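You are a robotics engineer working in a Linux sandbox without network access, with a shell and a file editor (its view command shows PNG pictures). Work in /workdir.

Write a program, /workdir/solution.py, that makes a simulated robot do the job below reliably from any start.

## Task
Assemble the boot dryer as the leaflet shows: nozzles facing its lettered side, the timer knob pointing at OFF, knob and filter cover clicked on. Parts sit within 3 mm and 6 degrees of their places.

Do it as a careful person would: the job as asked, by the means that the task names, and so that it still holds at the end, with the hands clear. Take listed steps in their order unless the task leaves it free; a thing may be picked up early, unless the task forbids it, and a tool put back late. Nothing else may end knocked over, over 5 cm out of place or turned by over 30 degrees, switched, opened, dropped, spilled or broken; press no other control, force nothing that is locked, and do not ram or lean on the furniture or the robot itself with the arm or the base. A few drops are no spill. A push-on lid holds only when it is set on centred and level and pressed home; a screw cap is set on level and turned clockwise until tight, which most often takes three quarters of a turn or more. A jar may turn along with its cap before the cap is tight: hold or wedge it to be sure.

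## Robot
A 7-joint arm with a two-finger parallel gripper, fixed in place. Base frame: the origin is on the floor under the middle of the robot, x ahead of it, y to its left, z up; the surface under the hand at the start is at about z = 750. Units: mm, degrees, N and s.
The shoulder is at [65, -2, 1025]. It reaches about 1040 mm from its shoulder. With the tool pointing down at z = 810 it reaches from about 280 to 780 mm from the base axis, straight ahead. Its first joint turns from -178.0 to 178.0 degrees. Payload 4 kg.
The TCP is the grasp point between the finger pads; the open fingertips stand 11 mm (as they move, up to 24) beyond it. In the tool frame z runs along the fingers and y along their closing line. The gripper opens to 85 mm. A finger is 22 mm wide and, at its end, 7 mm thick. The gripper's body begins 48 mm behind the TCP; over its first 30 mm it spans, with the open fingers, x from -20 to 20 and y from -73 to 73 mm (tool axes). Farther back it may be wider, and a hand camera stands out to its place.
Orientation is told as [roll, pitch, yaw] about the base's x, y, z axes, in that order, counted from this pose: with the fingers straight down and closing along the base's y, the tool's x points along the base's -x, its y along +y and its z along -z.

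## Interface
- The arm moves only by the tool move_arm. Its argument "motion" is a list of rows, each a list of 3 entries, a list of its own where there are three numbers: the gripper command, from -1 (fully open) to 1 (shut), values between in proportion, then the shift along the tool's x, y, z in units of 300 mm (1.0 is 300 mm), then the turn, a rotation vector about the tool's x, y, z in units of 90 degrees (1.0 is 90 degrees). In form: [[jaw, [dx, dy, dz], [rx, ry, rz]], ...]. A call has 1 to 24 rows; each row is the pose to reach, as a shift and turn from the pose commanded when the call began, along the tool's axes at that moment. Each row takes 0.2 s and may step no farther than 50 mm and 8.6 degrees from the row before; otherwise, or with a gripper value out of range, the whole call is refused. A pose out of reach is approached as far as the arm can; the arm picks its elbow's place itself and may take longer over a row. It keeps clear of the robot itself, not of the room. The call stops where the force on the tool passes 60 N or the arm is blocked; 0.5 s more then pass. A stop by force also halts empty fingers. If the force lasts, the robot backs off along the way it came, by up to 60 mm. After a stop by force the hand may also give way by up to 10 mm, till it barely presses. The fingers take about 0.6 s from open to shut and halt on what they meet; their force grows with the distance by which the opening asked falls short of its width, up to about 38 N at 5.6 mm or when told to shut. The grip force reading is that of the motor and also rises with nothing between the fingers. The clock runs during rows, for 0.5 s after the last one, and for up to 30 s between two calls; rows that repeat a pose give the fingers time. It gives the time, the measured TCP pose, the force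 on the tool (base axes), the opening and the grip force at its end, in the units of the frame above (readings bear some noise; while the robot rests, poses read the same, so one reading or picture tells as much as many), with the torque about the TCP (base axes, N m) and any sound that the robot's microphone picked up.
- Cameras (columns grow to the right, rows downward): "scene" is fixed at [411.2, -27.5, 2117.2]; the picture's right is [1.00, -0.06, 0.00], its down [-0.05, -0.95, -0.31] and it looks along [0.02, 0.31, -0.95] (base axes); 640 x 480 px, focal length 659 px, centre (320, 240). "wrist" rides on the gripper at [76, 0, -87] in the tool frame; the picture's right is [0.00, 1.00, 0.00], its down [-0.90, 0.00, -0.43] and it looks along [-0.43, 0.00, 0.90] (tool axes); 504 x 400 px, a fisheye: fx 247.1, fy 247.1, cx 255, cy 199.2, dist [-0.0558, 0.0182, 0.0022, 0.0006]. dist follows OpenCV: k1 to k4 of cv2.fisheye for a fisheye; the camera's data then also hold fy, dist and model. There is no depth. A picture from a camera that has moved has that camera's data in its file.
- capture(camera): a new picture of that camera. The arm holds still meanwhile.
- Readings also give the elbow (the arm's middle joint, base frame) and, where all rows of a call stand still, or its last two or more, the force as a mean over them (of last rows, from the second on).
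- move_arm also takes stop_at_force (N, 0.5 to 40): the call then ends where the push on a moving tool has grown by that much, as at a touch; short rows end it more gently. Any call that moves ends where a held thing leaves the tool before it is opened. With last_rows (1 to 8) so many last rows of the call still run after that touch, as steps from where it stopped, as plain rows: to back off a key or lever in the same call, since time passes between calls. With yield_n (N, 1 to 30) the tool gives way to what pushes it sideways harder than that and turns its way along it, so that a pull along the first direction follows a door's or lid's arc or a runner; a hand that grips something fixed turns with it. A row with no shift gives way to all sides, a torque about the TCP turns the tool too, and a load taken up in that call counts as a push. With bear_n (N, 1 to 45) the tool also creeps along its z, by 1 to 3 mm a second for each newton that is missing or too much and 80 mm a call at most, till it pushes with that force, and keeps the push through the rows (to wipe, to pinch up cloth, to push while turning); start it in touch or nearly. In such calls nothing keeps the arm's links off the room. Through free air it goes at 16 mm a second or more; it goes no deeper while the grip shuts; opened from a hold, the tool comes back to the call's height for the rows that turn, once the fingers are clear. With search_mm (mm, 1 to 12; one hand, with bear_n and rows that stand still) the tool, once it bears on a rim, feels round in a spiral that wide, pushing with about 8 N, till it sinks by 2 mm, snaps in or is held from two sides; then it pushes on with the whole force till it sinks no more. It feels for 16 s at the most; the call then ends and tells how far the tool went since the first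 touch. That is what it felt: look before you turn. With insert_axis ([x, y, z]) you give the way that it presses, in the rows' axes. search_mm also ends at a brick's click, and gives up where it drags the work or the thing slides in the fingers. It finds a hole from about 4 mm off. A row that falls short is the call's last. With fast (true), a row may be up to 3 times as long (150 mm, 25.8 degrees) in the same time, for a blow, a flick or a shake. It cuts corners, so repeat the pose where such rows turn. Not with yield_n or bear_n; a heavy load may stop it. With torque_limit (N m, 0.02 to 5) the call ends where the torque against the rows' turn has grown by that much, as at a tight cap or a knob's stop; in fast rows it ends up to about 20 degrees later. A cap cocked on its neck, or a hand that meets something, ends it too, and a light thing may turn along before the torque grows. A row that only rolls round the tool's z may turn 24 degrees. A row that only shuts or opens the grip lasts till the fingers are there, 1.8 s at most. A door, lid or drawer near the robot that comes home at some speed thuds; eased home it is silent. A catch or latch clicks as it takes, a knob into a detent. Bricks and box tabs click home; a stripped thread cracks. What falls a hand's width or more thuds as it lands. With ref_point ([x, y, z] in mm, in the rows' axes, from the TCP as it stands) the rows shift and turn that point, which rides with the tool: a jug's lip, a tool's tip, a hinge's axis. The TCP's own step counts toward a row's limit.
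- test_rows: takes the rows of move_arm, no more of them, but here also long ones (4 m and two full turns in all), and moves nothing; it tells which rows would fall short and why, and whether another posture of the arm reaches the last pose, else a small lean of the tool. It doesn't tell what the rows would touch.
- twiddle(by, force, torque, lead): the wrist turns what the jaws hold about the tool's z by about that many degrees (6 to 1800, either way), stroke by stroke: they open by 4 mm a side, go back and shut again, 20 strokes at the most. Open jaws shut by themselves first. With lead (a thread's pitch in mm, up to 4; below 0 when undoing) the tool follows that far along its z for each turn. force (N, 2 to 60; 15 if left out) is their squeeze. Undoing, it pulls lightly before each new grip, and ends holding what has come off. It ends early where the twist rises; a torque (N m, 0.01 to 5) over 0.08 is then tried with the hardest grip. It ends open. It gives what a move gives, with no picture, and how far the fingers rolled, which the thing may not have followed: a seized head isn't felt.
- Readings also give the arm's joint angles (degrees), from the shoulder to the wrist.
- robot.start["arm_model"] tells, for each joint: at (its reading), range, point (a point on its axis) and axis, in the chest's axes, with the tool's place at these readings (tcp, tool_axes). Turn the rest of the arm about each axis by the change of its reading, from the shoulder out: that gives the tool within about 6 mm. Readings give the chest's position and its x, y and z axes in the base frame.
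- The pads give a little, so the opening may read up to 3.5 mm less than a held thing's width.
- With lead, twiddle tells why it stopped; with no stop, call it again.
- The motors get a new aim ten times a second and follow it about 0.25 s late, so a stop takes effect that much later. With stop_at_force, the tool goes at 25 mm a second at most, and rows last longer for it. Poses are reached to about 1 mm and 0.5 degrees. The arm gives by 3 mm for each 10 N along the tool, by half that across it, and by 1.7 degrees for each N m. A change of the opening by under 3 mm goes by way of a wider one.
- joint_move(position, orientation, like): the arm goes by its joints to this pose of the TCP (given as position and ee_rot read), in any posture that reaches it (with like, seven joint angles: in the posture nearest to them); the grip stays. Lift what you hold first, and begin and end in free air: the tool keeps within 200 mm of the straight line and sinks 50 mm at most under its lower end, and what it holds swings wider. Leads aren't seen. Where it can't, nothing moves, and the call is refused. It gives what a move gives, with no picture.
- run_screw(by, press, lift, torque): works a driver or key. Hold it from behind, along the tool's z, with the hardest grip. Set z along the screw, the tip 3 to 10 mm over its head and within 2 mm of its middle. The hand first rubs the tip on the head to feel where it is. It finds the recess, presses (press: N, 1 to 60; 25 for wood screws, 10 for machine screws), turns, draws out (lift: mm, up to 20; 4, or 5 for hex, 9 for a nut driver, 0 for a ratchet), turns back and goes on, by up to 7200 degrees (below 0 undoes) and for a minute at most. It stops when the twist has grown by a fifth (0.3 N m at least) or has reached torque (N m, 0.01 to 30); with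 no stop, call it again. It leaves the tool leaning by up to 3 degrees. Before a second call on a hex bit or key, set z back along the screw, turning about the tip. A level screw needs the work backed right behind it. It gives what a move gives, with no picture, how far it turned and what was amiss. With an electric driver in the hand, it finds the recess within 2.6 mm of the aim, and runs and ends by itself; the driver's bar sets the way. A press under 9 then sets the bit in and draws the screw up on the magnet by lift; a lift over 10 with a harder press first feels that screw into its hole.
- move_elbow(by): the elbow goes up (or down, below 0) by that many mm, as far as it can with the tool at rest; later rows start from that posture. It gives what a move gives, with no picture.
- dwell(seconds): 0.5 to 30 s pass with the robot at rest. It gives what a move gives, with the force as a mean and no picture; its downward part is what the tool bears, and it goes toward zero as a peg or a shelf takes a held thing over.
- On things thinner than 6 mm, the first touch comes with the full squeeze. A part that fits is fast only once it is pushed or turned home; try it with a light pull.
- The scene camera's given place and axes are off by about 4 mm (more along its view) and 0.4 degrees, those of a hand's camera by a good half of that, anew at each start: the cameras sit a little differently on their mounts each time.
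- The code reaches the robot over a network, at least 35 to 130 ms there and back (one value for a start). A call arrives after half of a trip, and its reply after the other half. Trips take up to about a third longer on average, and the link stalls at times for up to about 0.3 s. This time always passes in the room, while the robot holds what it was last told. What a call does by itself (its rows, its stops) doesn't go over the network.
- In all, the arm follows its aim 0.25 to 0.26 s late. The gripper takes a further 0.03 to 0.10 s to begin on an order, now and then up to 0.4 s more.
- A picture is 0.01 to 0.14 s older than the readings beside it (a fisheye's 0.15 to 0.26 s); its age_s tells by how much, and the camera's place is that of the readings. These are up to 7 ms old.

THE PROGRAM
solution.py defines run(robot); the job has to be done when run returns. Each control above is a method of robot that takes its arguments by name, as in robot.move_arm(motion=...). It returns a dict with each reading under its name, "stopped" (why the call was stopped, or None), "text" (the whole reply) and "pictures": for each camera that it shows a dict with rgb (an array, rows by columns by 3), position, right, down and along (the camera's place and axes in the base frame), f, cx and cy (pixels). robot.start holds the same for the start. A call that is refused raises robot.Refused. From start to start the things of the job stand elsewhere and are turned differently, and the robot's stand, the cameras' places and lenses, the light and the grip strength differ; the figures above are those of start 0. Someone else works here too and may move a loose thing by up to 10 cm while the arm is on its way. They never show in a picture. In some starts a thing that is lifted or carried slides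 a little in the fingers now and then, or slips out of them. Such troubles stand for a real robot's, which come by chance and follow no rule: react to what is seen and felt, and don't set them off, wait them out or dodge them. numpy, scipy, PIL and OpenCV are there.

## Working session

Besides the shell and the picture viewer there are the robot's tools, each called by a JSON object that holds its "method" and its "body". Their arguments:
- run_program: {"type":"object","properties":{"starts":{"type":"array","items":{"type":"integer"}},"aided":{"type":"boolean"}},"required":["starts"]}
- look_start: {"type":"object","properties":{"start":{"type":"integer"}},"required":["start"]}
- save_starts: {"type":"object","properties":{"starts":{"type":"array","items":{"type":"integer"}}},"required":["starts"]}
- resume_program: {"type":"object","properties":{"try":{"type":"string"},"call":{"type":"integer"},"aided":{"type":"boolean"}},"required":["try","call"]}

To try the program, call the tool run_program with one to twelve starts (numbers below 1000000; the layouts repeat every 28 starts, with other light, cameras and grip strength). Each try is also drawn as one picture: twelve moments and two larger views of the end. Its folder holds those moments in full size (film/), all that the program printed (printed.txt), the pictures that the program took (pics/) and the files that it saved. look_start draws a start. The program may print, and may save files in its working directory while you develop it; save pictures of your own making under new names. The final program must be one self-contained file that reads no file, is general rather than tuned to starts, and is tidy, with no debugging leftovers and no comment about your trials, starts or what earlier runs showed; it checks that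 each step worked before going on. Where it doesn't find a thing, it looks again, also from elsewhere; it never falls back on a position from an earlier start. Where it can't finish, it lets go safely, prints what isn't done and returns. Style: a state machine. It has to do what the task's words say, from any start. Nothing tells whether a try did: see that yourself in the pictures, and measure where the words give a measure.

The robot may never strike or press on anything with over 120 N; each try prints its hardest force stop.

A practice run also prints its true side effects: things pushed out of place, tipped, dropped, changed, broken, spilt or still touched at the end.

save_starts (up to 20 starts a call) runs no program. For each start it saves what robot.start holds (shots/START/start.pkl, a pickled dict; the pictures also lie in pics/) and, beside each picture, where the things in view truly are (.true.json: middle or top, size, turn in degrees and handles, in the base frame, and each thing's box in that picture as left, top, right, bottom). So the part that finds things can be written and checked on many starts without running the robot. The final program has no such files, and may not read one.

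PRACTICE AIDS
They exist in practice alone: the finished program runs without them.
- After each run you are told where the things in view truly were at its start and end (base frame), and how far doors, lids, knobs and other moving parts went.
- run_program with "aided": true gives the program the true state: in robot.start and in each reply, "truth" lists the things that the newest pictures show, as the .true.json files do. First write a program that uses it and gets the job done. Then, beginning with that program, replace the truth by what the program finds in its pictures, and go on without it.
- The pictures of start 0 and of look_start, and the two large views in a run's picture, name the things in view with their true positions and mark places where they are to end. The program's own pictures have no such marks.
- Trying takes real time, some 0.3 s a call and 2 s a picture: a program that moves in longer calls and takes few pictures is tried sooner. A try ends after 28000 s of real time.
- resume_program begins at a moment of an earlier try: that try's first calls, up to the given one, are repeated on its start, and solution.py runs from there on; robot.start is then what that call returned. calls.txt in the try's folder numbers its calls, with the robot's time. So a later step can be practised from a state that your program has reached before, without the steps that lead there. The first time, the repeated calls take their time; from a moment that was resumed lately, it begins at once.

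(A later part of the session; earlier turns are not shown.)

```bash
cd /workdir && ls -la . src exp && wc -l src/* && cat build.sh
```

```text
.:
total 300324
drwxr-xr-x 11 agent agent      4096 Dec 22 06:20 .
drwxr-xr-x 22 root  root       4096 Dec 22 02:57 ..
drwxr-xr-x  2 agent agent      4096 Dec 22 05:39 __pycache__
-rwxr-xr-x  1 agent agent       168 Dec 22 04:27 build.sh
-rw-r--r--  1 agent agent      1871 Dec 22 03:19 c1.py
-rw-r--r--  1 agent agent       601 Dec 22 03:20 c2.py
-rw-r--r--  1 agent agent      1749 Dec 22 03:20 c3.py
-rw-r--r--  1 agent agent       599 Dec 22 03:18 cal0.pkl
-rw-r--r--  1 agent agent      2401 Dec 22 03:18 cal_base.py
-rw-r--r--  1 agent agent      2623 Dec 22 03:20 calib.py
-rw-r--r--  1 agent agent 280363342 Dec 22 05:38 d1.pkl
-rw-r--r--  1 agent agent  14043054 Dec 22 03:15 data_a.pkl
-rw-r--r--  1 agent agent  12826638 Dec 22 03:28 data_c.pkl
-rwxr-xr-x  1 agent agent       283 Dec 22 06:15 det.sh
-rw-r--r--  1 agent agent       539 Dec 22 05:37 ed.py
drwxr-xr-x  2 agent agent      4096 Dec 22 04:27 exp
-rw-r--r--  1 agent agent      1639 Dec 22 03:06 explore_lib.py
-rw-r--r--  1 agent agent      2174 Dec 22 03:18 fit0.py
-rw-r--r--  1 agent agent       765 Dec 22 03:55 lib.py
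-rw-r--r--  1 agent agent      1504 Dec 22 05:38 mkdata.py
-rw-r--r--  1 agent agent       593 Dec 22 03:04 mont.py
drwxr-xr-x  2 agent agent      4096 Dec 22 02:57 pics
drwxr-xr-x 41 agent agent      4096 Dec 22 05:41 runs
drwxr-xr-x 30 agent agent      4096 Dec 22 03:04 shots
-rw-r--r--  1 agent agent      1170 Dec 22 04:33 show.py
-rw-r--r--  1 agent agent     92458 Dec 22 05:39 solution.py
drwxr-xr-x  2 agent agent      4096 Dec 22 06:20 src
drwxr-xr-x  2 agent agent      4096 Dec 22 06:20 src_v1
drwxr-xr-x  3 agent agent      4096 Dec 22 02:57 start0
-rw-r--r--  1 agent agent      1932 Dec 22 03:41 t1.py
-rw-r--r--  1 agent agent      1799 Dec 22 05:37 t10.py
-rw-r--r--  1 agent agent      1310 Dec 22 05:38 t11.py
-rw-r--r--  1 agent agent      1454 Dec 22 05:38 t12.py
-rw-r--r--  1 agent agent      1819 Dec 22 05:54 t13.out
-rw-r--r--  1 agent agent      1448 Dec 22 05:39 t13.py
-rw-r--r--  1 agent agent      1689 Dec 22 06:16 t14.py
-rw-r--r--  1 agent agent       789 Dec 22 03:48 t2.py
-rw-r--r--  1 agent agent       975 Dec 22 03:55 t3.py
-rw-r--r--  1 agent agent      4499 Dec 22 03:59 t4.cache
-rw-r--r--  1 agent agent      1541 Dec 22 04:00 t4.py
-rw-r--r--  1 agent agent       990 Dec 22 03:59 t5.py
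-rw-r--r--  1 agent agent      2331 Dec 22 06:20 t6.py
-rw-r--r--  1 agent agent       489 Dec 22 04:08 t7.py
-rw-r--r--  1 agent agent       904 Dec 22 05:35 t8.py
-rw-r--r--  1 agent agent       785 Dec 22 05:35 t9.py
-rw-r--r--  1 agent agent       573 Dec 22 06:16 tl.py
-rw-r--r--  1 agent agent       314 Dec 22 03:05 truth.py
drwxr-xr-x  2 agent agent      4096 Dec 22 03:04 v
-rw-r--r--  1 agent agent      1340 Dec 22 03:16 vis0.py

exp:
total 20
drwxr-xr-x  2 agent agent 4096 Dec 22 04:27 .
drwxr-xr-x 11 agent agent 4096 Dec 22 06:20 ..
-rw-r--r--  1 agent agent 1553 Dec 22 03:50 collect.py
-rw-r--r--  1 agent agent 4885 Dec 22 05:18 shim.py

src:
total 120
drwxr-xr-x  2 agent agent  4096 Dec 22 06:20 .
drwxr-xr-x 11 agent agent  4096 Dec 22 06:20 ..
-rw-r--r--  1 agent agent  2335 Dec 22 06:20 10_geom.py
-rw-r--r--  1 agent agent  5712 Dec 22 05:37 20_mesh.py
-rw-r--r--  1 agent agent  7860 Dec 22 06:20 30_kit.py
-rw-r--r--  1 agent agent 12327 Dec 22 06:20 40_vision.py
-rw-r--r--  1 agent agent 10228 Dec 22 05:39 45_find.py
-rw-r--r--  1 agent agent  9397 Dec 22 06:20 60_arm.py
-rw-r--r--  1 agent agent  5407 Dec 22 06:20 65_scene.py
-rw-r--r--  1 agent agent 17419 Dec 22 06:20 70_plan.py
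-rw-r--r--  1 agent agent 22924 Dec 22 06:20 80_job.py
   86 src/10_geom.py
  116 src/20_mesh.py
  196 src/30_kit.py
  255 src/40_vision.py
  208 src/45_find.py
  197 src/60_arm.py
  115 src/65_scene.py
  330 src/70_plan.py
  487 src/80_job.py
 1990 total
#!/bin/bash
cd /workdir; cat src/*.py > solution.py
if [ "$1" = dev ]; then cat exp/shim.py $2 >> solution.py; fi
python -m py_compile solution.py && wc -l solution.py
```

```bash
cd /workdir && cat src/00* src/10_geom.py src/20_mesh.py src/30_kit.py
```

```text
import itertools
from dataclasses import dataclass, field
from enum import Enum, auto
from functools import cached_property, lru_cache

import cv2
import numpy as np
from scipy.spatial import ConvexHull
from scipy.spatial.transform import Rotation

# ----------------------------------------------------------------------------
# Rigid motions. A pose is a 4 x 4 matrix; lengths in mm, angles in degrees.
# ----------------------------------------------------------------------------

UP = np.array([0.0, 0.0, 1.0])
TOOL_DOWN = np.diag([-1.0, 1.0, -1.0])


def pose(position=(0, 0, 0), rotation=None):
    result = np.eye(4)
    result[:3, 3] = position
    if rotation is not None:
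        result[:3, :3] = rotation
    return result


def turn(vector):
    """Rotation matrix of a rotation vector."""
    return cv2.Rodrigues(np.radians(np.asarray(vector, float)))[0]


def turn_vector(rotation):
    return Rotation.from_matrix(rotation[:3, :3]).as_rotvec(degrees=True)


def yawed(angle):
    return turn([0, 0, angle])


def inverse(frame):
    return pose(-frame[:3, :3].T @ frame[:3, 3], frame[:3, :3].T)


def apply(frame, points):
    """The points moved by a pose; with a stack of poses, one set of points for each."""
    origin = frame[:3, 3] if frame.ndim == 2 else frame[:, None, :3, 3]
    return np.asarray(points) @ np.swapaxes(frame[..., :3, :3], -1, -2) + origin


def nudged(frame, change, about):
    """frame after a shift and a turn (six numbers) along the axes of the pose about."""
    return about @ pose(change[:3], turn(change[3:6])) @ inverse(about) @ frame


def shifted(frame, offset):
    result = frame.copy()
    result[..., :3, 3] += offset
    return result


def unit(vectors):
    return vectors / (np.linalg.norm(vectors, axis=-1, keepdims=True) + 1e-12)


def wrap(angle):
    return (angle + 180.0) % 360.0 - 180.0


def heading(vector):
    return np.degrees(np.arctan2(vector[..., 1], vector[..., 0]))


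def tilt_of(frame):
    return np.degrees(np.arccos(np.clip(frame[..., 2, 2], -1, 1)))


def tipped(up):
    """The least rotation that makes a direction point up."""
    up = unit(np.asarray(up, float))
    return turn(unit(np.cross(up, UP)) * np.degrees(np.arccos(up[2])))


def flat_distance(a, b):
    return np.linalg.norm(np.asarray(a)[..., :2] - np.asarray(b)[..., :2], axis=-1)


# ----------------------------------------------------------------------------
# Shapes: surfaces lofted through rings, with a rough colour for each band.
# ----------------------------------------------------------------------------

BACKDROP = (165, 165, 165)
HOLE = (25, 25, 25)


def ring(radius, z, at=(0, 0), sides=40):
    angles = np.arange(sides) * 2 * np.pi / sides
    return np.c_[at[0] + radius * np.cos(angles), at[1] + radius * np.sin(angles), np.full(sides, z)]


def oval(ahead, z, tilt, half_width, half_depth, sides=40):
    """A cross-section of a duct that bends towards -y."""
    section = ring(1.0, 0.0, sides=sides) * (half_width, half_depth, 0)
    return apply(pose((0, -ahead, z), turn([tilt, 0, 0])), section)


def lathe(profile, at=(0, 0), sides=40):
    """A loft from rows of (radius, height, colour of the band up to the next row)."""
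    return [(ring(r, float(z), at, sides), colour) for r, z, colour in profile]


def block(low, high, colour=None):
    (x0, y0, z0), (x1, y1, z1) = low, high
    corners = np.array([[x0, y0], [x1, y0], [x1, y1], [x0, y1]], float)
    middle = np.tile(corners.mean(0), (4, 1))
    levels = ((middle, z0), (corners, z0), (corners, z1), (middle, z1))
    return [(np.c_[xy, np.full(4, z)], colour) for xy, z in levels]


class Shape:
    """A mesh of quads. Bands without a colour hide things but give no edges."""

    def __init__(self, *lofts):
        self.lofts = lofts
        quads, colours, edges = [], [], []
        for loft in lofts:
            first, sides = len(quads), len(loft[0][0])
            for band, ((low, colour), (high, _)) in enumerate(zip(loft, loft[1:])):
                for k in range(sides):
                    n, here = (k + 1) % sides, len(quads)
                    quads.append([low[k], low[n], high[n], high[k]])
                    colours.append(colour or (np.nan,) * 3)
                    edges.append((low[n], high[n], here, first + band * sides + n))
                    if band:
                        edges.append((low[k], low[n], here - sides, here))
        self.quads, self.colours = np.array(quads), np.array(colours, float)
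        self.normals = unit(np.cross(self.quads[:, 2] - self.quads[:, 0], self.quads[:, 3] - self.quads[:, 1]))
        self.middles = self.quads.mean(1)
        self.ends = np.array([edge[:2] for edge in edges])
        self.faces = np.array([edge[2:] for edge in edges])
        self.corners = np.unique(self.quads.reshape(-1, 3), axis=0)
        self.centre = (self.corners.min(0) + self.corners.max(0)) / 2
        self.radius = np.linalg.norm(self.corners - self.centre, axis=1).max()

    def moved_lofts(self, frame):
        return [[(apply(frame, points), colour) for points, colour in loft] for loft in self.lofts]

    @cached_property
    def cloud(self):
        """Points spread over the surface, for clearance checks."""
        spacing = 4.0 if self.radius < 100 else 7.0
        points = []
        for a, b, c, d in self.quads:
            across = max(np.linalg.norm(b - a), np.linalg.norm(c - d))
            s = np.linspace(0, 1, int(across / spacing) + 2)[:, None, None]
            t = np.linspace(0, 1, int(np.linalg.norm(d - a) / spacing) + 2)[None, :, None]
            points.append(((a + s * (b - a)) * (1 - t) + (d + s * (c - d)) * t).reshape(-1, 3))
        points = np.vstack(points)
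        return points[np.unique(np.round(points / spacing), axis=0, return_index=True)[1]]

    def facing(self, eye):
        return np.sum(self.normals * (eye - self.middles), 1) > 0

    def outline(self, eye, spacing):
        """Points on the edges that face eye, with their tangents, the way into the nearer
        band, its colour, the colour step towards it, and whether they stand against the backdrop."""
        front = self.facing(eye)
        a, b = self.faces.T
        near, far = np.where(front[a], a, b), np.where(front[a], b, a)
        outer = (front[a] != front[b]) & np.any(self.colours[far] != HOLE, 1)
        step = self.colours[near] - np.where(outer[:, None], BACKDROP, self.colours[far])
        keep = np.flatnonzero(front[near] & (np.nan_to_num(np.abs(step)).max(1) > 0))
        span = self.ends[keep, 1] - self.ends[keep, 0]
        run = np.r_[0, np.cumsum(np.linalg.norm(span, axis=1))]
        along = np.arange(spacing / 2, run[-1], spacing)
        index = np.searchsorted(run, along, side="right") - 1
        share = (along - run[index]) / np.diff(run)[index]
        edge = keep[index]
        points = self.ends[edge, 0] + span[index] * share[:, None]
        inward = unit(self.middles[near[edge]] - self.ends[edge].mean(1))
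        return points, unit(span[index]), inward, self.colours[near[edge]], step[edge], outer[edge]

    def hides(self, eye, points):
        """Which of the points lie behind this shape as seen from eye."""
        rays = points - eye
        reach = np.linalg.norm(rays, axis=1)
        rays = rays / reach[:, None]
        hidden = np.zeros(len(points), bool)
        near = np.linalg.norm(np.cross(rays, self.centre - eye), axis=1) < self.radius
        if near.any():
            front = self.facing(eye)
            corners, normals = self.quads[front] - eye, self.normals[front]
            inside = np.ones((near.sum(), len(corners)), bool)
            for k in range(4):
                inside &= rays[near] @ np.cross(corners[:, k - 1], corners[:, k]).T <= 1e-9
            ray, face = np.nonzero(inside)
            ray = np.flatnonzero(near)[ray]
            slope = np.minimum(np.sum(rays[ray] * normals[face], 1), -1e-9)
            depth = np.sum(corners[face, 0] * normals[face], 1) / slope
            hidden[ray[depth < reach[ray] - 3]] = True
        return hidden


# ----------------------------------------------------------------------------
# The kit. Every part has its origin under its axis; nozzle mouths, the knob's
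# pointer and the base's lettered side all face -y.
# ----------------------------------------------------------------------------

GREY, TEAL, ORANGE = (115, 115, 115), (20, 90, 90), (215, 85, 30)
BLACK, BLUE, RED = (40, 40, 40), (45, 75, 150), (150, 45, 45)
COLLAR, PAPER = (70, 70, 70), (235, 235, 235)
DECK_HEIGHT = 52.0
DECK_HALF = np.array([115.0, 75.0])
SOCKETS = [(-80, -43), (80, -43), (-80, 43), (80, 43)]
WELL, SHAFT = (0, 36), (0, -40)
UPRIGHT, ON_SIDE, INVERTED = np.eye(3), turn([90, 0, 0]), turn([180, 0, 0])


def spigot(colour):
    return lathe([(0, 0, colour), (13.5, 0, colour), (14.8, 2, colour), (14.8, 16, colour), (19, 16, colour)])


def tube_shape(height, colour):
    top = [(19, height - 0.4, colour), (15.3, height - 0.4, HOLE), (15.3, 17, HOLE), (0, 17, HOLE)]
    return Shape(spigot(colour) + lathe(top))


def puck_shape(radius, height, colour):
    return Shape(lathe([(0, 0, colour), (radius, 0, colour), (radius, height - 0.8, colour),
                        (radius - 0.8, height, colour), (0, height, colour)]))


def nozzle_shape():
    sections = [(0, 36.4, 0, 19, 19), (2.2, 50, 22, 19.5, 17.6), (12, 64.2, 48, 20.7, 14.4),
                (27.2, 73.9, 56, 20.8, 9.8), (35.6, 76.9, 70, 19.2, 8.2)]
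    mouth = [(35.6, 76.9, 70, 17.2, 6.2), (35.6, 76.9, 70, 0, 0)]
    return Shape(spigot(ORANGE) + [(oval(*s), ORANGE) for s in sections] + [(oval(*s), HOLE) for s in mouth])


def base_shape():
    def collar(outer, inner, top, at):
        return lathe([(0, DECK_HEIGHT, COLLAR), (outer, DECK_HEIGHT, COLLAR), (outer, top, COLLAR),
                      (inner, top, HOLE), (inner, DECK_HEIGHT, HOLE), (0, DECK_HEIGHT, HOLE)], at)

    shaft = lathe([(0, DECK_HEIGHT, None), (3, DECK_HEIGHT, None), (3, 66, None), (0, 66, None)], SHAFT, 6)
    return Shape(block((*-DECK_HALF, 0), (*DECK_HALF, DECK_HEIGHT - 0.2)), shaft,
                 collar(25, 21, 73, WELL), *(collar(21, 15.8, 69, at) for at in SOCKETS))


def leaflet_shape():
    def level(half, y, z, depth):
        return np.array([[-half, y, z], [half, y, z], [half, y + depth, z], [-half, y + depth, z]], float), PAPER

    sheet = [level(0, -96, 0, 0), level(210, -96, 0, 2), level(210, 52, 265, 2), level(0, 52, 265, 0)]
    return Shape(sheet, block((-130, 15, 0), (130, 96, 150)))


@dataclass(frozen=True)
class Hold:
    """A point of a part that the pads can take between them."""
    height: float
    overshoot: float            # how far the fingertips go past it
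    ahead: float = 0.0
    tilt: float = 0.0           # of the part's cross-section there
    round: bool = True          # if not, the pads must be on the part's left and right


@dataclass(frozen=True, eq=False)
class Kind:
    name: str
    shape: Shape
    colour: tuple = None
    width: float = 0.0          # between the pads
    holds: tuple = ()           # the best first
    rests: tuple = (UPRIGHT, ON_SIDE, INVERTED)     # its ways to lie on the table
    directed: bool = False      # its turn about the vertical matters
    clicks: bool = False


# The directions in a fallen nozzle that may point up: on a side, on its back, or on its mouth.
NOZZLE_RESTS = [(1, -0.1, 0), (-1, -0.1, 0), (0.5, -0.85, -0.2), (-0.5, -0.85, -0.2), (0, -0.97, -0.25),
                (0, -0.74, -0.67), (0, 0.94, 0.33)]

FILTER = Kind("odour filter", puck_shape(20, 34, BLACK), BLACK, 40, (Hold(26, 9), Hold(26, 4), Hold(17, 5)),
              (UPRIGHT, ON_SIDE))
COVER = Kind("filter cover", puck_shape(28.5, 24, BLUE), BLUE, 57, (Hold(14, 9), Hold(17, 7), Hold(7, 7)),
             clicks=True)
KNOB = Kind("timer knob", puck_shape(15.7, 18, RED), RED, 32, (Hold(11, 7), Hold(15, 6), Hold(3, 6)),
            directed=True, clicks=True)
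TUBE = Kind("air tube", tube_shape(96, GREY), GREY, 38, (Hold(76, 15), Hold(62, 9), Hold(32, 9)))
EXTENSION = Kind("extension tube", tube_shape(66, TEAL), TEAL, 38, (Hold(47, 15), Hold(44, 8), Hold(28, 8)))
NOZZLE = Kind("nozzle", nozzle_shape(), ORANGE, 40,
              (Hold(48, 16, 2, round=False), Hold(60, 14, 10, round=False), Hold(29, 6), Hold(50, 8, 2.2, 22)),
              (UPRIGHT, *map(tipped, NOZZLE_RESTS)), directed=True)
BASE = Kind("base", base_shape())
LEAFLET = Kind("leaflet", leaflet_shape())


@dataclass(frozen=True, eq=False)
class Seat:
    kind: Kind
    at: tuple
    height: float   # of the seated part's underside
    depth: float    # how far it slides in after it meets the rim
    hover: float    # how far above its place it can be moved sideways

    @property
    def frame(self):
        return pose((*self.at, self.height))


# The leaflet's steps in their order; seats within one step may be filled in any order.
STEPS = [
    [Seat(FILTER, WELL, 52, 22, 28)],
    [Seat(COVER, WELL, 66, 8, 26)],
    [Seat(KNOB, SHAFT, 53, 13, 19)],
    [Seat(TUBE, at, 54, 16, 22) for at in SOCKETS],
    [Seat(EXTENSION, at, 134, 16, 22) for at in SOCKETS[2:]],
    [Seat(NOZZLE, at, 134, 16, 22) for at in SOCKETS[:2]],
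    [Seat(NOZZLE, at, 184, 16, 22) for at in SOCKETS[2:]],
]
SEATS = [seat for step in STEPS for seat in step]
PART_KINDS = (FILTER, COVER, KNOB, TUBE, EXTENSION, NOZZLE)


@dataclass(eq=False)
class Thing:
    kind: Kind
    frame: np.ndarray

    @property
    def centre(self):
        return apply(self.frame, self.kind.shape.centre)

    @property
    def upright(self):
        return tilt_of(self.frame) < 10

    @property
    def ready(self):
        """Whether it may go straight to its seat; parts that are pressed on are first stood upright."""
        return self.upright or not self.kind.clicks

    @property
    def reversed(self):
        """The pose of a round part turned end over end."""
        return self.frame @ pose(2 * self.kind.shape.centre, INVERTED)

    @property
    def body(self):
        return self.kind.shape, self.frame


@lru_cache(maxsize=4)
def dryer_shape(seats):
    """The base with the parts of these seats on it."""
    return Shape(*BASE.shape.lofts, *(loft for seat in seats for loft in seat.kind.shape.moved_lofts(seat.frame)))


def resting_pose(kind, rotation, place, floor):
    """The part so turned, with its middle over place and its lowest point on the floor."""
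    origin = np.r_[place[:2], 0] - rotation @ kind.shape.centre
    origin[2] = floor - (kind.shape.corners @ rotation[2]).min()
    return pose(origin, rotation)


# ----------------------------------------------------------------------------
# The hand, as boxes in the tool frame.
# ----------------------------------------------------------------------------

FULL_OPENING = 85.0
CAMERA_IN_TOOL = pose((75.7, 0, -86.6), turn([0, -25.47, 0]) @ yawed(90))


def tip_length(opening):
    """How far the fingertips stand beyond the TCP; they swing on 57 mm links."""
    return np.sqrt(57.15 ** 2 - (opening / 2 - 5) ** 2) - 32.1


def finger_boxes(opening):
    y, tip = opening / 2, tip_length(opening)
    right = [((-11, y, tip - 7), (11, y + 7.5, tip)),
             ((-11, y, tip - 39), (11, y + 13.5, tip - 6)),
             ((-16, y - 2, tip - 52), (16, y + 31, tip - 38)),
             ((-19, max(y - 14, 0), -50), (19, min(y + 44, 75), tip - 50))]
    left = [((x0, -y1, z0), (x1, -y0, z1)) for (x0, y0, z0), (x1, y1, z1) in right]
    return right + left + [((-20, -75, -100), (20, 75, -48)), ((-32, -42, -102), (32, 42, -78))]


HOUSING_BOXES = [((60, -14, -114), (98, 14, -80)), ((35, -10, -125), (70, 10, -98)),
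                 ((35, -46, -168), (78, 46, -133)), ((-55, -18, -119), (-30, 18, -80)),
                 ((-39, -39, -135), (39, 39, -98)), ((-45, -45, -360), (45, 45, -135))]


@lru_cache(maxsize=32)
def hand_shape(opening):
    return Shape(*(block(*box) for box in finger_boxes(opening)))

cat: 'src/00*': No such file or directory
```

```bash
cd /workdir && cat src/40_vision.py src/45_find.py
```

```text
# ----------------------------------------------------------------------------
# Vision: the outline of a shape is matched to the edges in pictures.
# A "body" is a pair of a shape and its pose.
# ----------------------------------------------------------------------------

FISHEYE_HALF_ANGLE = np.radians(58)


def sample(image, pixels):
    flat = pixels.reshape(-1, 2).astype(np.float32)
    grid = np.resize(flat, (len(flat) // 1024 + 1, 1024, 2)) if len(flat) else np.zeros((1, 1, 2), np.float32)
    values = cv2.remap(image, grid, None, cv2.INTER_LINEAR, borderMode=cv2.BORDER_REPLICATE)
    return values.reshape(-1, *image.shape[2:])[:len(flat)].reshape(pixels.shape[:-1] + image.shape[2:])


def ramp(values, zero, one):
    return np.clip((values - zero) / (one - zero), 0, 1)


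def chroma(rgb):
    rgb = np.asarray(rgb, np.float32)
    level = rgb.mean(-1, keepdims=True)
    return (rgb - level) / (level + 12)


def likeness(rgb, colour):
    """From 0 to 1, how well each pixel could be a lit or shaded patch of that colour."""
    seen, wanted = chroma(rgb), chroma(colour)
    strength, full = np.linalg.norm(seen, axis=-1), np.linalg.norm(wanted)
    if full > 0.1:
        return ramp(unit(seen) @ unit(wanted), 0.85, 0.94) * ramp(strength / full, 0.2, 0.4)
    level = rgb.mean(-1)
    return ramp(strength, 0.3, 0.2) * ramp(level, colour[0] + 70, colour[0] + 40) * ramp(level / colour[0], 0, 0.2)


class View:
    """A picture. lens holds the camera's correction: shift, turn, and focal length in per cent."""

    def __init__(self, picture, lens, opening=None):
        rgb = np.asarray(picture["rgb"], np.float32)
        height, width = rgb.shape[:2]
        typical = np.percentile(rgb[:height * 3 // 5, width // 5:-width // 5].reshape(-1, 3), 60, axis=0)
        cast = np.clip(typical / typical.mean(), 0.87, 1.15)
        self.rgb = rgb * np.float32(150 / np.clip(typical.mean(), 100, 220) / cast)
        axes = Rotation.from_matrix(np.c_[picture["right"], picture["down"], picture["along"]]).as_matrix()
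        self.given = pose(picture["position"], axes)
        self.focal = np.array([picture["f"], picture.get("fy", picture["f"])])
        self.middle = np.array([picture["cx"], picture["cy"]])
        self.size = np.array([width, height])
        self.dist = picture["dist"] if picture.get("model") == "fisheye" else None
        self.lens = lens
        self.tool = self.given @ inverse(CAMERA_IN_TOOL)
        self.blockers = [] if opening is None else [(hand_shape(round(np.clip(opening, 0, 85))), self.tool)]
        self._blurred, self._like = {}, {}

    def frame(self, lens=None):
        lens = self.lens if lens is None else lens
        return self.given @ pose(lens[:3], turn(lens[3:6]))

    @property
    def eye(self):
        return self.frame()[:3, 3]

    def project(self, points, lens=None):
        lens = self.lens if lens is None else lens
        local = apply(inverse(self.frame(lens)), points)
        if self.dist is None:
            scale = 1 / np.maximum(local[..., 2], 1.0)
        else:
            off_axis = np.hypot(local[..., 0], local[..., 1]) + 1e-9
            angle = np.arctan2(off_axis, local[..., 2])
            scale = angle * np.polyval([*self.dist[::-1], 1], angle ** 2) / off_axis
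        return self.middle + self.focal * (1 + lens[6] / 100) * local[..., :2] * scale[..., None]

    def mm_per_pixel(self, point):
        return np.linalg.norm(point - self.eye) / self.focal[0]

    def in_picture(self, pixels):
        inside = np.all((pixels > 3) & (pixels < self.size - 4), -1)
        if self.dist is not None:
            inside &= np.linalg.norm(pixels - self.middle, axis=-1) < self.focal[0] * FISHEYE_HALF_ANGLE
        return inside

    def sees(self, points, bodies=()):
        seen = self.in_picture(self.project(points))
        for shape, frame in (*self.blockers, *bodies):
            back = inverse(frame)
            seen[seen] = ~shape.hides(apply(back, self.eye), apply(back, points[seen]))
        return seen

    def blurred(self, sigma):
        """The picture and its gradients along columns and rows, blurred by about sigma pixels."""
        sigma = 0.7 * 1.4 ** max(0, round(np.log(sigma / 0.7) / np.log(1.4)))
        if sigma not in self._blurred:
            image = cv2.GaussianBlur(self.rgb, (0, 0), sigma)
            slopes = [cv2.Sobel(image, -1, dx, 1 - dx, scale=(sigma + 0.6) / 8) for dx in (1, 0)]
            self._blurred[sigma] = image, *slopes
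        return self._blurred[sigma]

    @cached_property
    def light(self):
        """The picture in proportion to the light, where the lens's blur does not displace edges."""
        return cv2.GaussianBlur(self.rgb ** 2, (0, 0), 0.7)

    def like(self, colour):
        if colour not in self._like:
            self._like[colour] = likeness(self.blurred(0.7)[0], colour).astype(np.float32)
        return self._like[colour]

    def rectified(self, frame, half, cell):
        """The picture on the xy plane of frame (rows along y), and the points of that grid."""
        ticks = np.arange(-half, half + cell / 2, cell)
        points = apply(frame, np.dstack([*np.meshgrid(ticks, ticks), np.zeros((len(ticks),) * 2)]))
        return sample(self.blurred(0.7)[0], self.project(points)), points


class Outline:
    """The visible edge points of a body in one view."""

    def __init__(self, view, body, others, spacing):
        shape, frame = body
        back = inverse(frame)
        eye = apply(back, view.eye)
        points, tangents, inward, colours, step, outer = shape.outline(eye, spacing)
        exposed = ~shape.hides(eye, points)
        placed = apply(frame, points)
        pixels = view.project(placed)
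        along = unit(view.project(apply(frame, points + tangents / 10)) - pixels)
        normals = np.c_[along[:, 1], -along[:, 0]]
        normals *= np.sign(np.sum(normals * (view.project(apply(frame, points + inward / 10)) - pixels), 1))[:, None]
        keep = exposed & view.sees(placed, others)
        grey = step.mean(1, keepdims=True)
        self.view, self.share = view, keep.sum() / max(exposed.sum(), 1)
        self.points, self.pixels, self.normals, self.outer = points[keep], pixels[keep], normals[keep], outer[keep]
        self.tint = unit(step - 0.7 * grey)[keep]
        self.either_way = (outer & (np.abs(step).max(1) < 60))[keep]
        self.fills = [(colour, self.outer & np.all(colours[keep] == colour, 1))
                      for colour in set(map(tuple, colours[keep & outer]))]

    def __len__(self):
        return len(self.points)

    def filled(self, pixels):
        """From 0 to 1, whether these pixels (rows of one per point) have the body's colour."""
        fill = np.ones(pixels.shape[:-1])
        for colour, which in self.fills:
            fill[:, which] = sample(self.view.like(colour), pixels[:, which])
        return fill

    def agreement(self, frames, blur):
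        """For each pose and point, from 0 to 1, how well the picture shows the expected edge."""
        pixels = self.view.project(apply(frames, self.points))
        gx, gy = (np.einsum("fpc,pc->fp", sample(image, pixels), self.tint) for image in self.view.blurred(blur)[1:])
        across = gx * self.normals[:, 0] + gy * self.normals[:, 1]
        across = np.where(self.either_way, across, np.maximum(across, 0))
        fill = self.filled(pixels + self.normals * (1.3 + blur))
        return across ** 2 / (gx ** 2 + gy ** 2 + 30) * fill * self.view.in_picture(pixels)

    def edges(self, reach):
        """The offset along each normal to the fitting edge, NaN where there is none."""
        ticks = np.arange(-reach - 0.5, reach + 0.51, 0.25)
        profile = sample(self.view.light, self.pixels[:, None] + self.normals[:, None] * ticks[:, None])
        profile = profile / (2 * np.sqrt(profile.mean((1, 2), keepdims=True)) + 10)
        slope = np.einsum("ptc,pc->pt", profile[:, 4:] - profile[:, :-4], self.tint)
        slope = np.where(self.either_way[:, None], np.abs(slope), slope)
        ticks, before, here, after = ticks[3:-3], slope[:, :-2], slope[:, 1:-1], slope[:, 2:]
        peaks = (here >= before) & (here > after) & (here > 4) & (self.outer[:, None] | (np.abs(ticks) <= 2))
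        peaks &= self.filled(self.pixels + self.normals * (ticks[:, None, None] + 1.5)).T > 0.3
        merit = np.where(peaks, np.sqrt(np.abs(here)) * np.exp(-1.4 * (ticks / reach) ** 2), 0)
        best = np.arange(len(merit)), merit.argmax(1)
        bend = np.minimum(before[best] - 2 * here[best] + after[best], -1e-6)
        offsets = ticks[best[1]] + 0.125 * (before[best] - after[best]) / bend
        return np.where(merit[best] > 0, offsets, np.nan)


def outlines(views, body, others=(), pixels_apart=2.0):
    """The body's outlines in the views that show a fair part of it."""
    shape, frame = body
    found = []
    for view in views:
        spacing = max(pixels_apart * view.mm_per_pixel(apply(frame, shape.centre)), shape.radius / 40)
        outline = Outline(view, body, others, spacing)
        if len(outline) >= 10 and outline.share > 0.15:
            found.append(outline)
    return found


def best_of(views, body, frames, step, others=()):
    """Of poses near the body's own and about step mm apart, the best match and its score."""
    scores, weight = np.zeros(len(frames)), 1e-9
    for outline in outlines(views, body, others, 3.0):
        blur = 0.5 * step / outline.view.mm_per_pixel(apply(body[1], body[0].centre))
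        scores += outline.agreement(frames, blur).mean(1) * outline.share
        weight += outline.share
    best = scores.argmax()
    return frames[best], scores[best] / weight


def slid_about(frame, about, xs, ys, zs):
    """The pose shifted over a grid along the axes of about."""
    offsets = np.array(list(itertools.product(xs, ys, zs))) @ about[:3, :3].T
    frames = np.tile(frame, (len(offsets), 1, 1))
    frames[:, :3, 3] += offsets
    return frames


def span(half, step):
    return np.arange(-(half // step), half // step + 1) * step


def fit(views, body, about, slack, others=(), reaches=(3.0, 2.0, 1.5), lens_slack=None):
    """Refine a pose. slack is how far it may shift and turn along the axes of about.
    With lens_slack the correction of the views' camera is refined along with it."""
    shape, start = body
    lens = views[0].lens
    slack = np.r_[slack, np.zeros(7) if lens_slack is None else lens_slack]
    free = np.flatnonzero(slack)
    guess = np.r_[np.zeros(6), lens]
    for reach in reaches:
        matches = []
        for outline in outlines(views, (shape, nudged(start, guess, about)), others):
            offsets = outline.edges(reach)
            hit = ~np.isnan(offsets)
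            targets = outline.pixels[hit] + outline.normals[hit] * offsets[hit, None]
            matches.append((outline.view, outline.points[hit], outline.normals[hit], targets))
        count = sum(len(match[1]) for match in matches)
        if count < 10:
            break

        def misses(values):
            frame, trial = nudged(start, values, about), None if lens_slack is None else values[6:]
            return np.concatenate([np.sum(normals * (view.project(apply(frame, points), trial) - targets), 1)
                                   for view, points, normals, targets in matches])

        for _ in range(3):
            miss = misses(guess)
            slopes = np.array([misses(guess + 0.01 * np.eye(13)[k]) - miss for k in free]).T / 0.01
            weights = min(1, 40 * len(matches) / count) / 0.3 ** 2 / (1 + (4 * miss / reach) ** 2)
            normal = slopes.T @ (slopes * weights[:, None]) + np.diag(slack[free] ** -2.0)
            guess[free] -= np.linalg.solve(normal, slopes.T @ (miss * weights) + guess[free] / slack[free] ** 2)
        if lens_slack is not None:
            lens[:] = guess[6:]
    return nudged(start, guess, about)


def quality(views, body, others=()):
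    """From 0 to 1, how much of the outline the views confirm; and how many whole views that makes."""
    score, weight = 0.0, 1e-9
    for outline in outlines(views, body, others):
        sharp = np.abs(np.nan_to_num(outline.edges(2.0), nan=9)) < 1.0
        score += outline.share * np.mean(sharp * outline.agreement(body[1][None], 0.7)[0])
        weight += outline.share
    return score / weight, weight


# ----------------------------------------------------------------------------
# Finding things on the table.
# ----------------------------------------------------------------------------

CELL = 4.0
LEVEL = np.eye(4)


def darkness(rgb, cells):
    """How much darker each spot of a rectified picture is than its surroundings."""
    level = rgb.max(-1)
    around = cv2.morphologyEx(level, cv2.MORPH_CLOSE, cv2.getStructuringElement(cv2.MORPH_ELLIPSE, (cells, cells)))
    return 1 - level / (around + 1)


def peaks(score, points, least, apart, most):
    """The points at the highest local maxima of a score map."""
    top = (score >= cv2.dilate(score, np.ones((3, 3)))) & (score > least)
    found = []
    for point in points[top][np.argsort(-score[top])]:
        if all(flat_distance(point, other) > apart for other in found):
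            found.append(point)
            if len(found) == most:
                break
    return found


def top_face(view, kind, frame):
    """The picture of a round part's top, the places of its pixels on the part, and which of them show it."""
    radius, _, height = kind.shape.corners.max(0)
    patch, points = view.rectified(frame @ pose((0, 0, height)), radius, radius / 60)
    flat = apply(inverse(frame), points)[..., :2]
    seen = view.sees(points.reshape(-1, 3)).reshape(flat.shape[:2])
    return patch, flat, seen & (np.linalg.norm(flat, axis=-1) < 0.88 * radius)


def right_way_round(view, part):
    """The pose of the knob or the cover, reversed if the end in view calls for it."""
    facing = unit(view.eye - part.centre) @ part.frame[:3, 2]
    top_in_view, bottom_in_view = (part.frame, part.reversed) if facing > 0 else (part.reversed, part.frame)
    patch, flat, face = top_face(view, part.kind, top_in_view)
    if abs(facing) < 0.6 or face.mean() < 0.4:
        return part.frame
    if part.kind is KNOB:
        bore = np.linalg.norm(flat, axis=-1) < 2.5
        is_top = np.median(patch[bore][:, 0]) > 0.65 * np.median(patch[face][:, 0])
    else:
        is_top = np.mean(darkness(patch, 11)[face] > 0.12) > 0.12
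    return top_in_view if is_top else bottom_in_view


def pointer_heading(view, frame):
    """The direction of the white line on the knob's top in the knob's frame, or None."""
    patch, flat, face = top_face(view, KNOB, frame)
    if face.mean() < 0.3:
        return None
    white = np.where(face, patch[..., 1:].mean(-1) - np.median(patch[face][:, 1:]), 0)
    count, labels = cv2.connectedComponents((white > max(0.45 * white.max(), 15)).astype(np.uint8))
    if count < 2:
        return None
    line = labels == max(range(1, count), key=lambda label: white[labels == label].sum())
    middle = np.average(flat[line], 0, white[line])
    spreads, axes = np.linalg.eigh(np.cov(flat[line].T, aweights=white[line]))
    along = axes[:, 1] * np.sign(axes[:, 1] @ middle)
    if not (2 < spreads[1] ** 0.5 < 5.5 and spreads[1] > 3 * spreads[0] and along @ unit(middle) > 0.93):
        return None
    return heading(along)


class TableMap:
    """A square of the table as some views show it, at the height of a level plane."""

    def __init__(self, views, middle, half, height, others=()):
        self.patches, self.seen = [], []
        for view in views:
            patch, self.points = view.rectified(pose((*middle[:2], height)), half, CELL)
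            coarse = self.points[::3, ::3]
            seen = view.sees(coarse.reshape(-1, 3), others).reshape(coarse.shape[:2]).astype(np.float32)
            self.patches.append(patch)
            self.seen.append(cv2.resize(seen, patch.shape[:2]) > 0.9)
        self.times_seen = np.sum(self.seen, 0)

    def mean(self, measure, blur):
        total = sum(measure(patch) * seen for patch, seen in zip(self.patches, self.seen))
        return cv2.GaussianBlur(np.float32(total / (self.times_seen + 0.3)), (0, 0), blur / CELL)

    def bare(self):
        """Where some view shows nothing but the smooth, grey table top."""
        found = False
        for patch, seen in zip(self.patches, self.seen):
            level = patch.mean(-1)
            rough = cv2.morphologyEx(level, cv2.MORPH_GRADIENT, np.ones((3, 3))) > 0.16 * level
            found = found | seen & ~rough & (level > 100) & (np.linalg.norm(chroma(patch), axis=-1) < 0.1)
        return found


def scan(views, shape, starts, half, step, others=()):
    """The best match among the start poses, each slid over the table by up to half."""
    ticks = span(half, step)
    return max((best_of(views, (shape, start), slid_about(start, LEVEL, ticks, ticks, [0]), step, others)
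                for start in starts), key=lambda match: match[1])


def turned_about(frame, point, angles):
    return [nudged(frame, [0, 0, 0, 0, 0, angle], pose(point)) for angle in angles]


def find_base(views, floor):
    """The pose of the empty base, found by its five dark collars; or None."""
    collars = np.array([(*np.subtract(at, WELL), 0) for at in SOCKETS])
    angles = np.arange(0, 360, 3)
    guesses = []
    for view in views:
        table = TableMap([view], view.eye, 640, floor + 64)
        dark = table.mean(lambda patch: darkness(patch, 19), 8)
        for well in peaks(dark, table.points, 0.3, 30, 40):
            places = np.array([well + collars @ yawed(angle).T for angle in angles])
            scores = sample(dark, (places - table.points[0, 0])[..., :2] / CELL).min(1)
            rotation = yawed(angles[scores.argmax()])
            guesses.append((scores.max(), pose(np.r_[well[:2], floor] - rotation @ (*WELL, 0), rotation)))
    for _, frame in sorted(guesses, key=lambda guess: -guess[0])[:4]:
        frame = scan(views, BASE.shape, turned_about(frame, frame[:3, 3], span(4, 2)), 9, 3)[0]
        frame = fit(views, (BASE.shape, frame), frame, [5, 5, 3, 0, 0, 3])
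        score, weight = quality(views, (BASE.shape, frame))
        if score > 0.45 and weight > 0.6:
            return frame
    return None


def find_leaflet(views, base):
    """The pose of the leaflet, which stands near the base and roughly faces it; or None."""
    matches = []
    for angle in range(0, 360, 5):
        facing = pose(base[:3, 3], yawed(angle))
        start = facing @ pose((0, 270, 0))
        frames = slid_about(start, facing, span(180, 15), span(120, 10), [0])
        matches.append(best_of(views, (LEAFLET.shape, start), frames, 12))
    best, best_score = None, 0.3
    for frame, _ in sorted(matches, key=lambda match: -match[1])[:8]:
        frame = scan(views, LEAFLET.shape, turned_about(frame, frame[:3, 3], span(3, 1.5)), 12, 4)[0]
        frame = fit(views, (LEAFLET.shape, frame), frame, [5, 5, 0, 0, 0, 2])
        score = quality(views, (LEAFLET.shape, frame))[0]
        if score > best_score:
            best, best_score = frame, score
    return best


def refit(views, thing, others, slack=4.0):
    """The part's pose refined on the table, and how well the views confirm it."""
    upright = tilt_of(thing.frame) % 180 < 1
    spin = 8 if thing.kind is NOZZLE or not upright else 0
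    freedom = [slack, slack, 0, 0, 0, spin]
    frame = fit(views, thing.body, pose(thing.centre), freedom, others)
    return frame, *quality(views, (thing.kind.shape, frame), others)


def likely_places(views, kind, top, middle, half, floor, others, most):
    """Where the views show the kind's colour at all heights up to top."""
    def measure(patch):
        return likeness(patch, kind.colour) * (1 if np.ptp(kind.colour) else 2.5 * darkness(patch, 19))

    shares = (0.2, 0.6, 0.97) if top > 60 else (0.5,)
    tables = [TableMap(views, middle, half, floor + share * top, others) for share in shares]
    score = np.prod([table.mean(measure, 6) for table in tables], 0) ** (1 / len(tables))
    return peaks(score, tables[0].points, 0.25, 30, most)


def find_parts(views, kind, rests, middle, half, floor, others, most):
    """Parts of a kind in a square of the table, as (score, thing), the best first."""
    found = []
    for rest in rests:
        top = np.ptp(kind.shape.corners @ rest[2])
        angles = range(0, 360, 15) if kind is NOZZLE or rest is ON_SIDE else [0]
        for place in likely_places(views, kind, top, middle, half, floor, others, most):
            near = sorted(views, key=lambda view: np.linalg.norm(view.eye - place))[:5]
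            starts = [resting_pose(kind, yawed(angle) @ rest, place, floor) for angle in angles]
            frame, rough = scan(near, kind.shape, starts, 18, 3, others)
            if rough > 0.2:
                frame, score, weight = refit(near, Thing(kind, frame), others)
                found.append((score * weight / (weight + 0.2), Thing(kind, frame)))
    return sorted(found, key=lambda match: -match[0])


def find_dryer(views, dryer, others):
    """The pose of a dryer that has been moved some way from where it was; or None."""
    shape, before = dryer
    starts = [start for place in slid_about(before, LEVEL, span(120, 60), span(120, 60), [0])
              for start in turned_about(place, place[:3, 3], span(48, 6))]
    frame = scan(views, shape, starts, 30, 6, others)[0]
    frame = scan(views, shape, turned_about(frame, frame[:3, 3], span(4, 2)), 9, 3, others)[0]
    frame = fit(views, (shape, frame), frame, [5, 5, 0.3, 0, 0, 3], others)
    return frame if quality(views, (shape, frame), others)[0] > 0.45 else None


def measure_grip(view, kind, grip):
    """The pose in the tool frame of a part that was held with this grip and may have slid."""
    pads = view.tool @ pose((0, 0, tip_length(kind.width) - 12))
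    slack = [3, 0.4, 3, 0.7, 0.5 if kind in (KNOB, COVER, FILTER) else 2, 2 if kind is NOZZLE else 0]
    start = view.tool @ grip
    swung = [nudged(start, [0, 0, 0, 0, angle, 0], pads) for angle in span(12 * (kind not in (KNOB, COVER, FILTER)), 4)]
    slid = max((best_of([view], (kind.shape, frame), slid_about(frame, pads, span(12, 2), [0], span(18, 2)), 2)
                for frame in swung), key=lambda match: match[1])[0]
    fits = [fit([view], (kind.shape, frame), pads, slack) for frame in (start, slid)]
    scores = [quality([view], (kind.shape, frame))[0] for frame in fits]
    best = int(scores[1] > scores[0] + 0.08)
    return inverse(view.tool) @ fits[best], scores[best]
```

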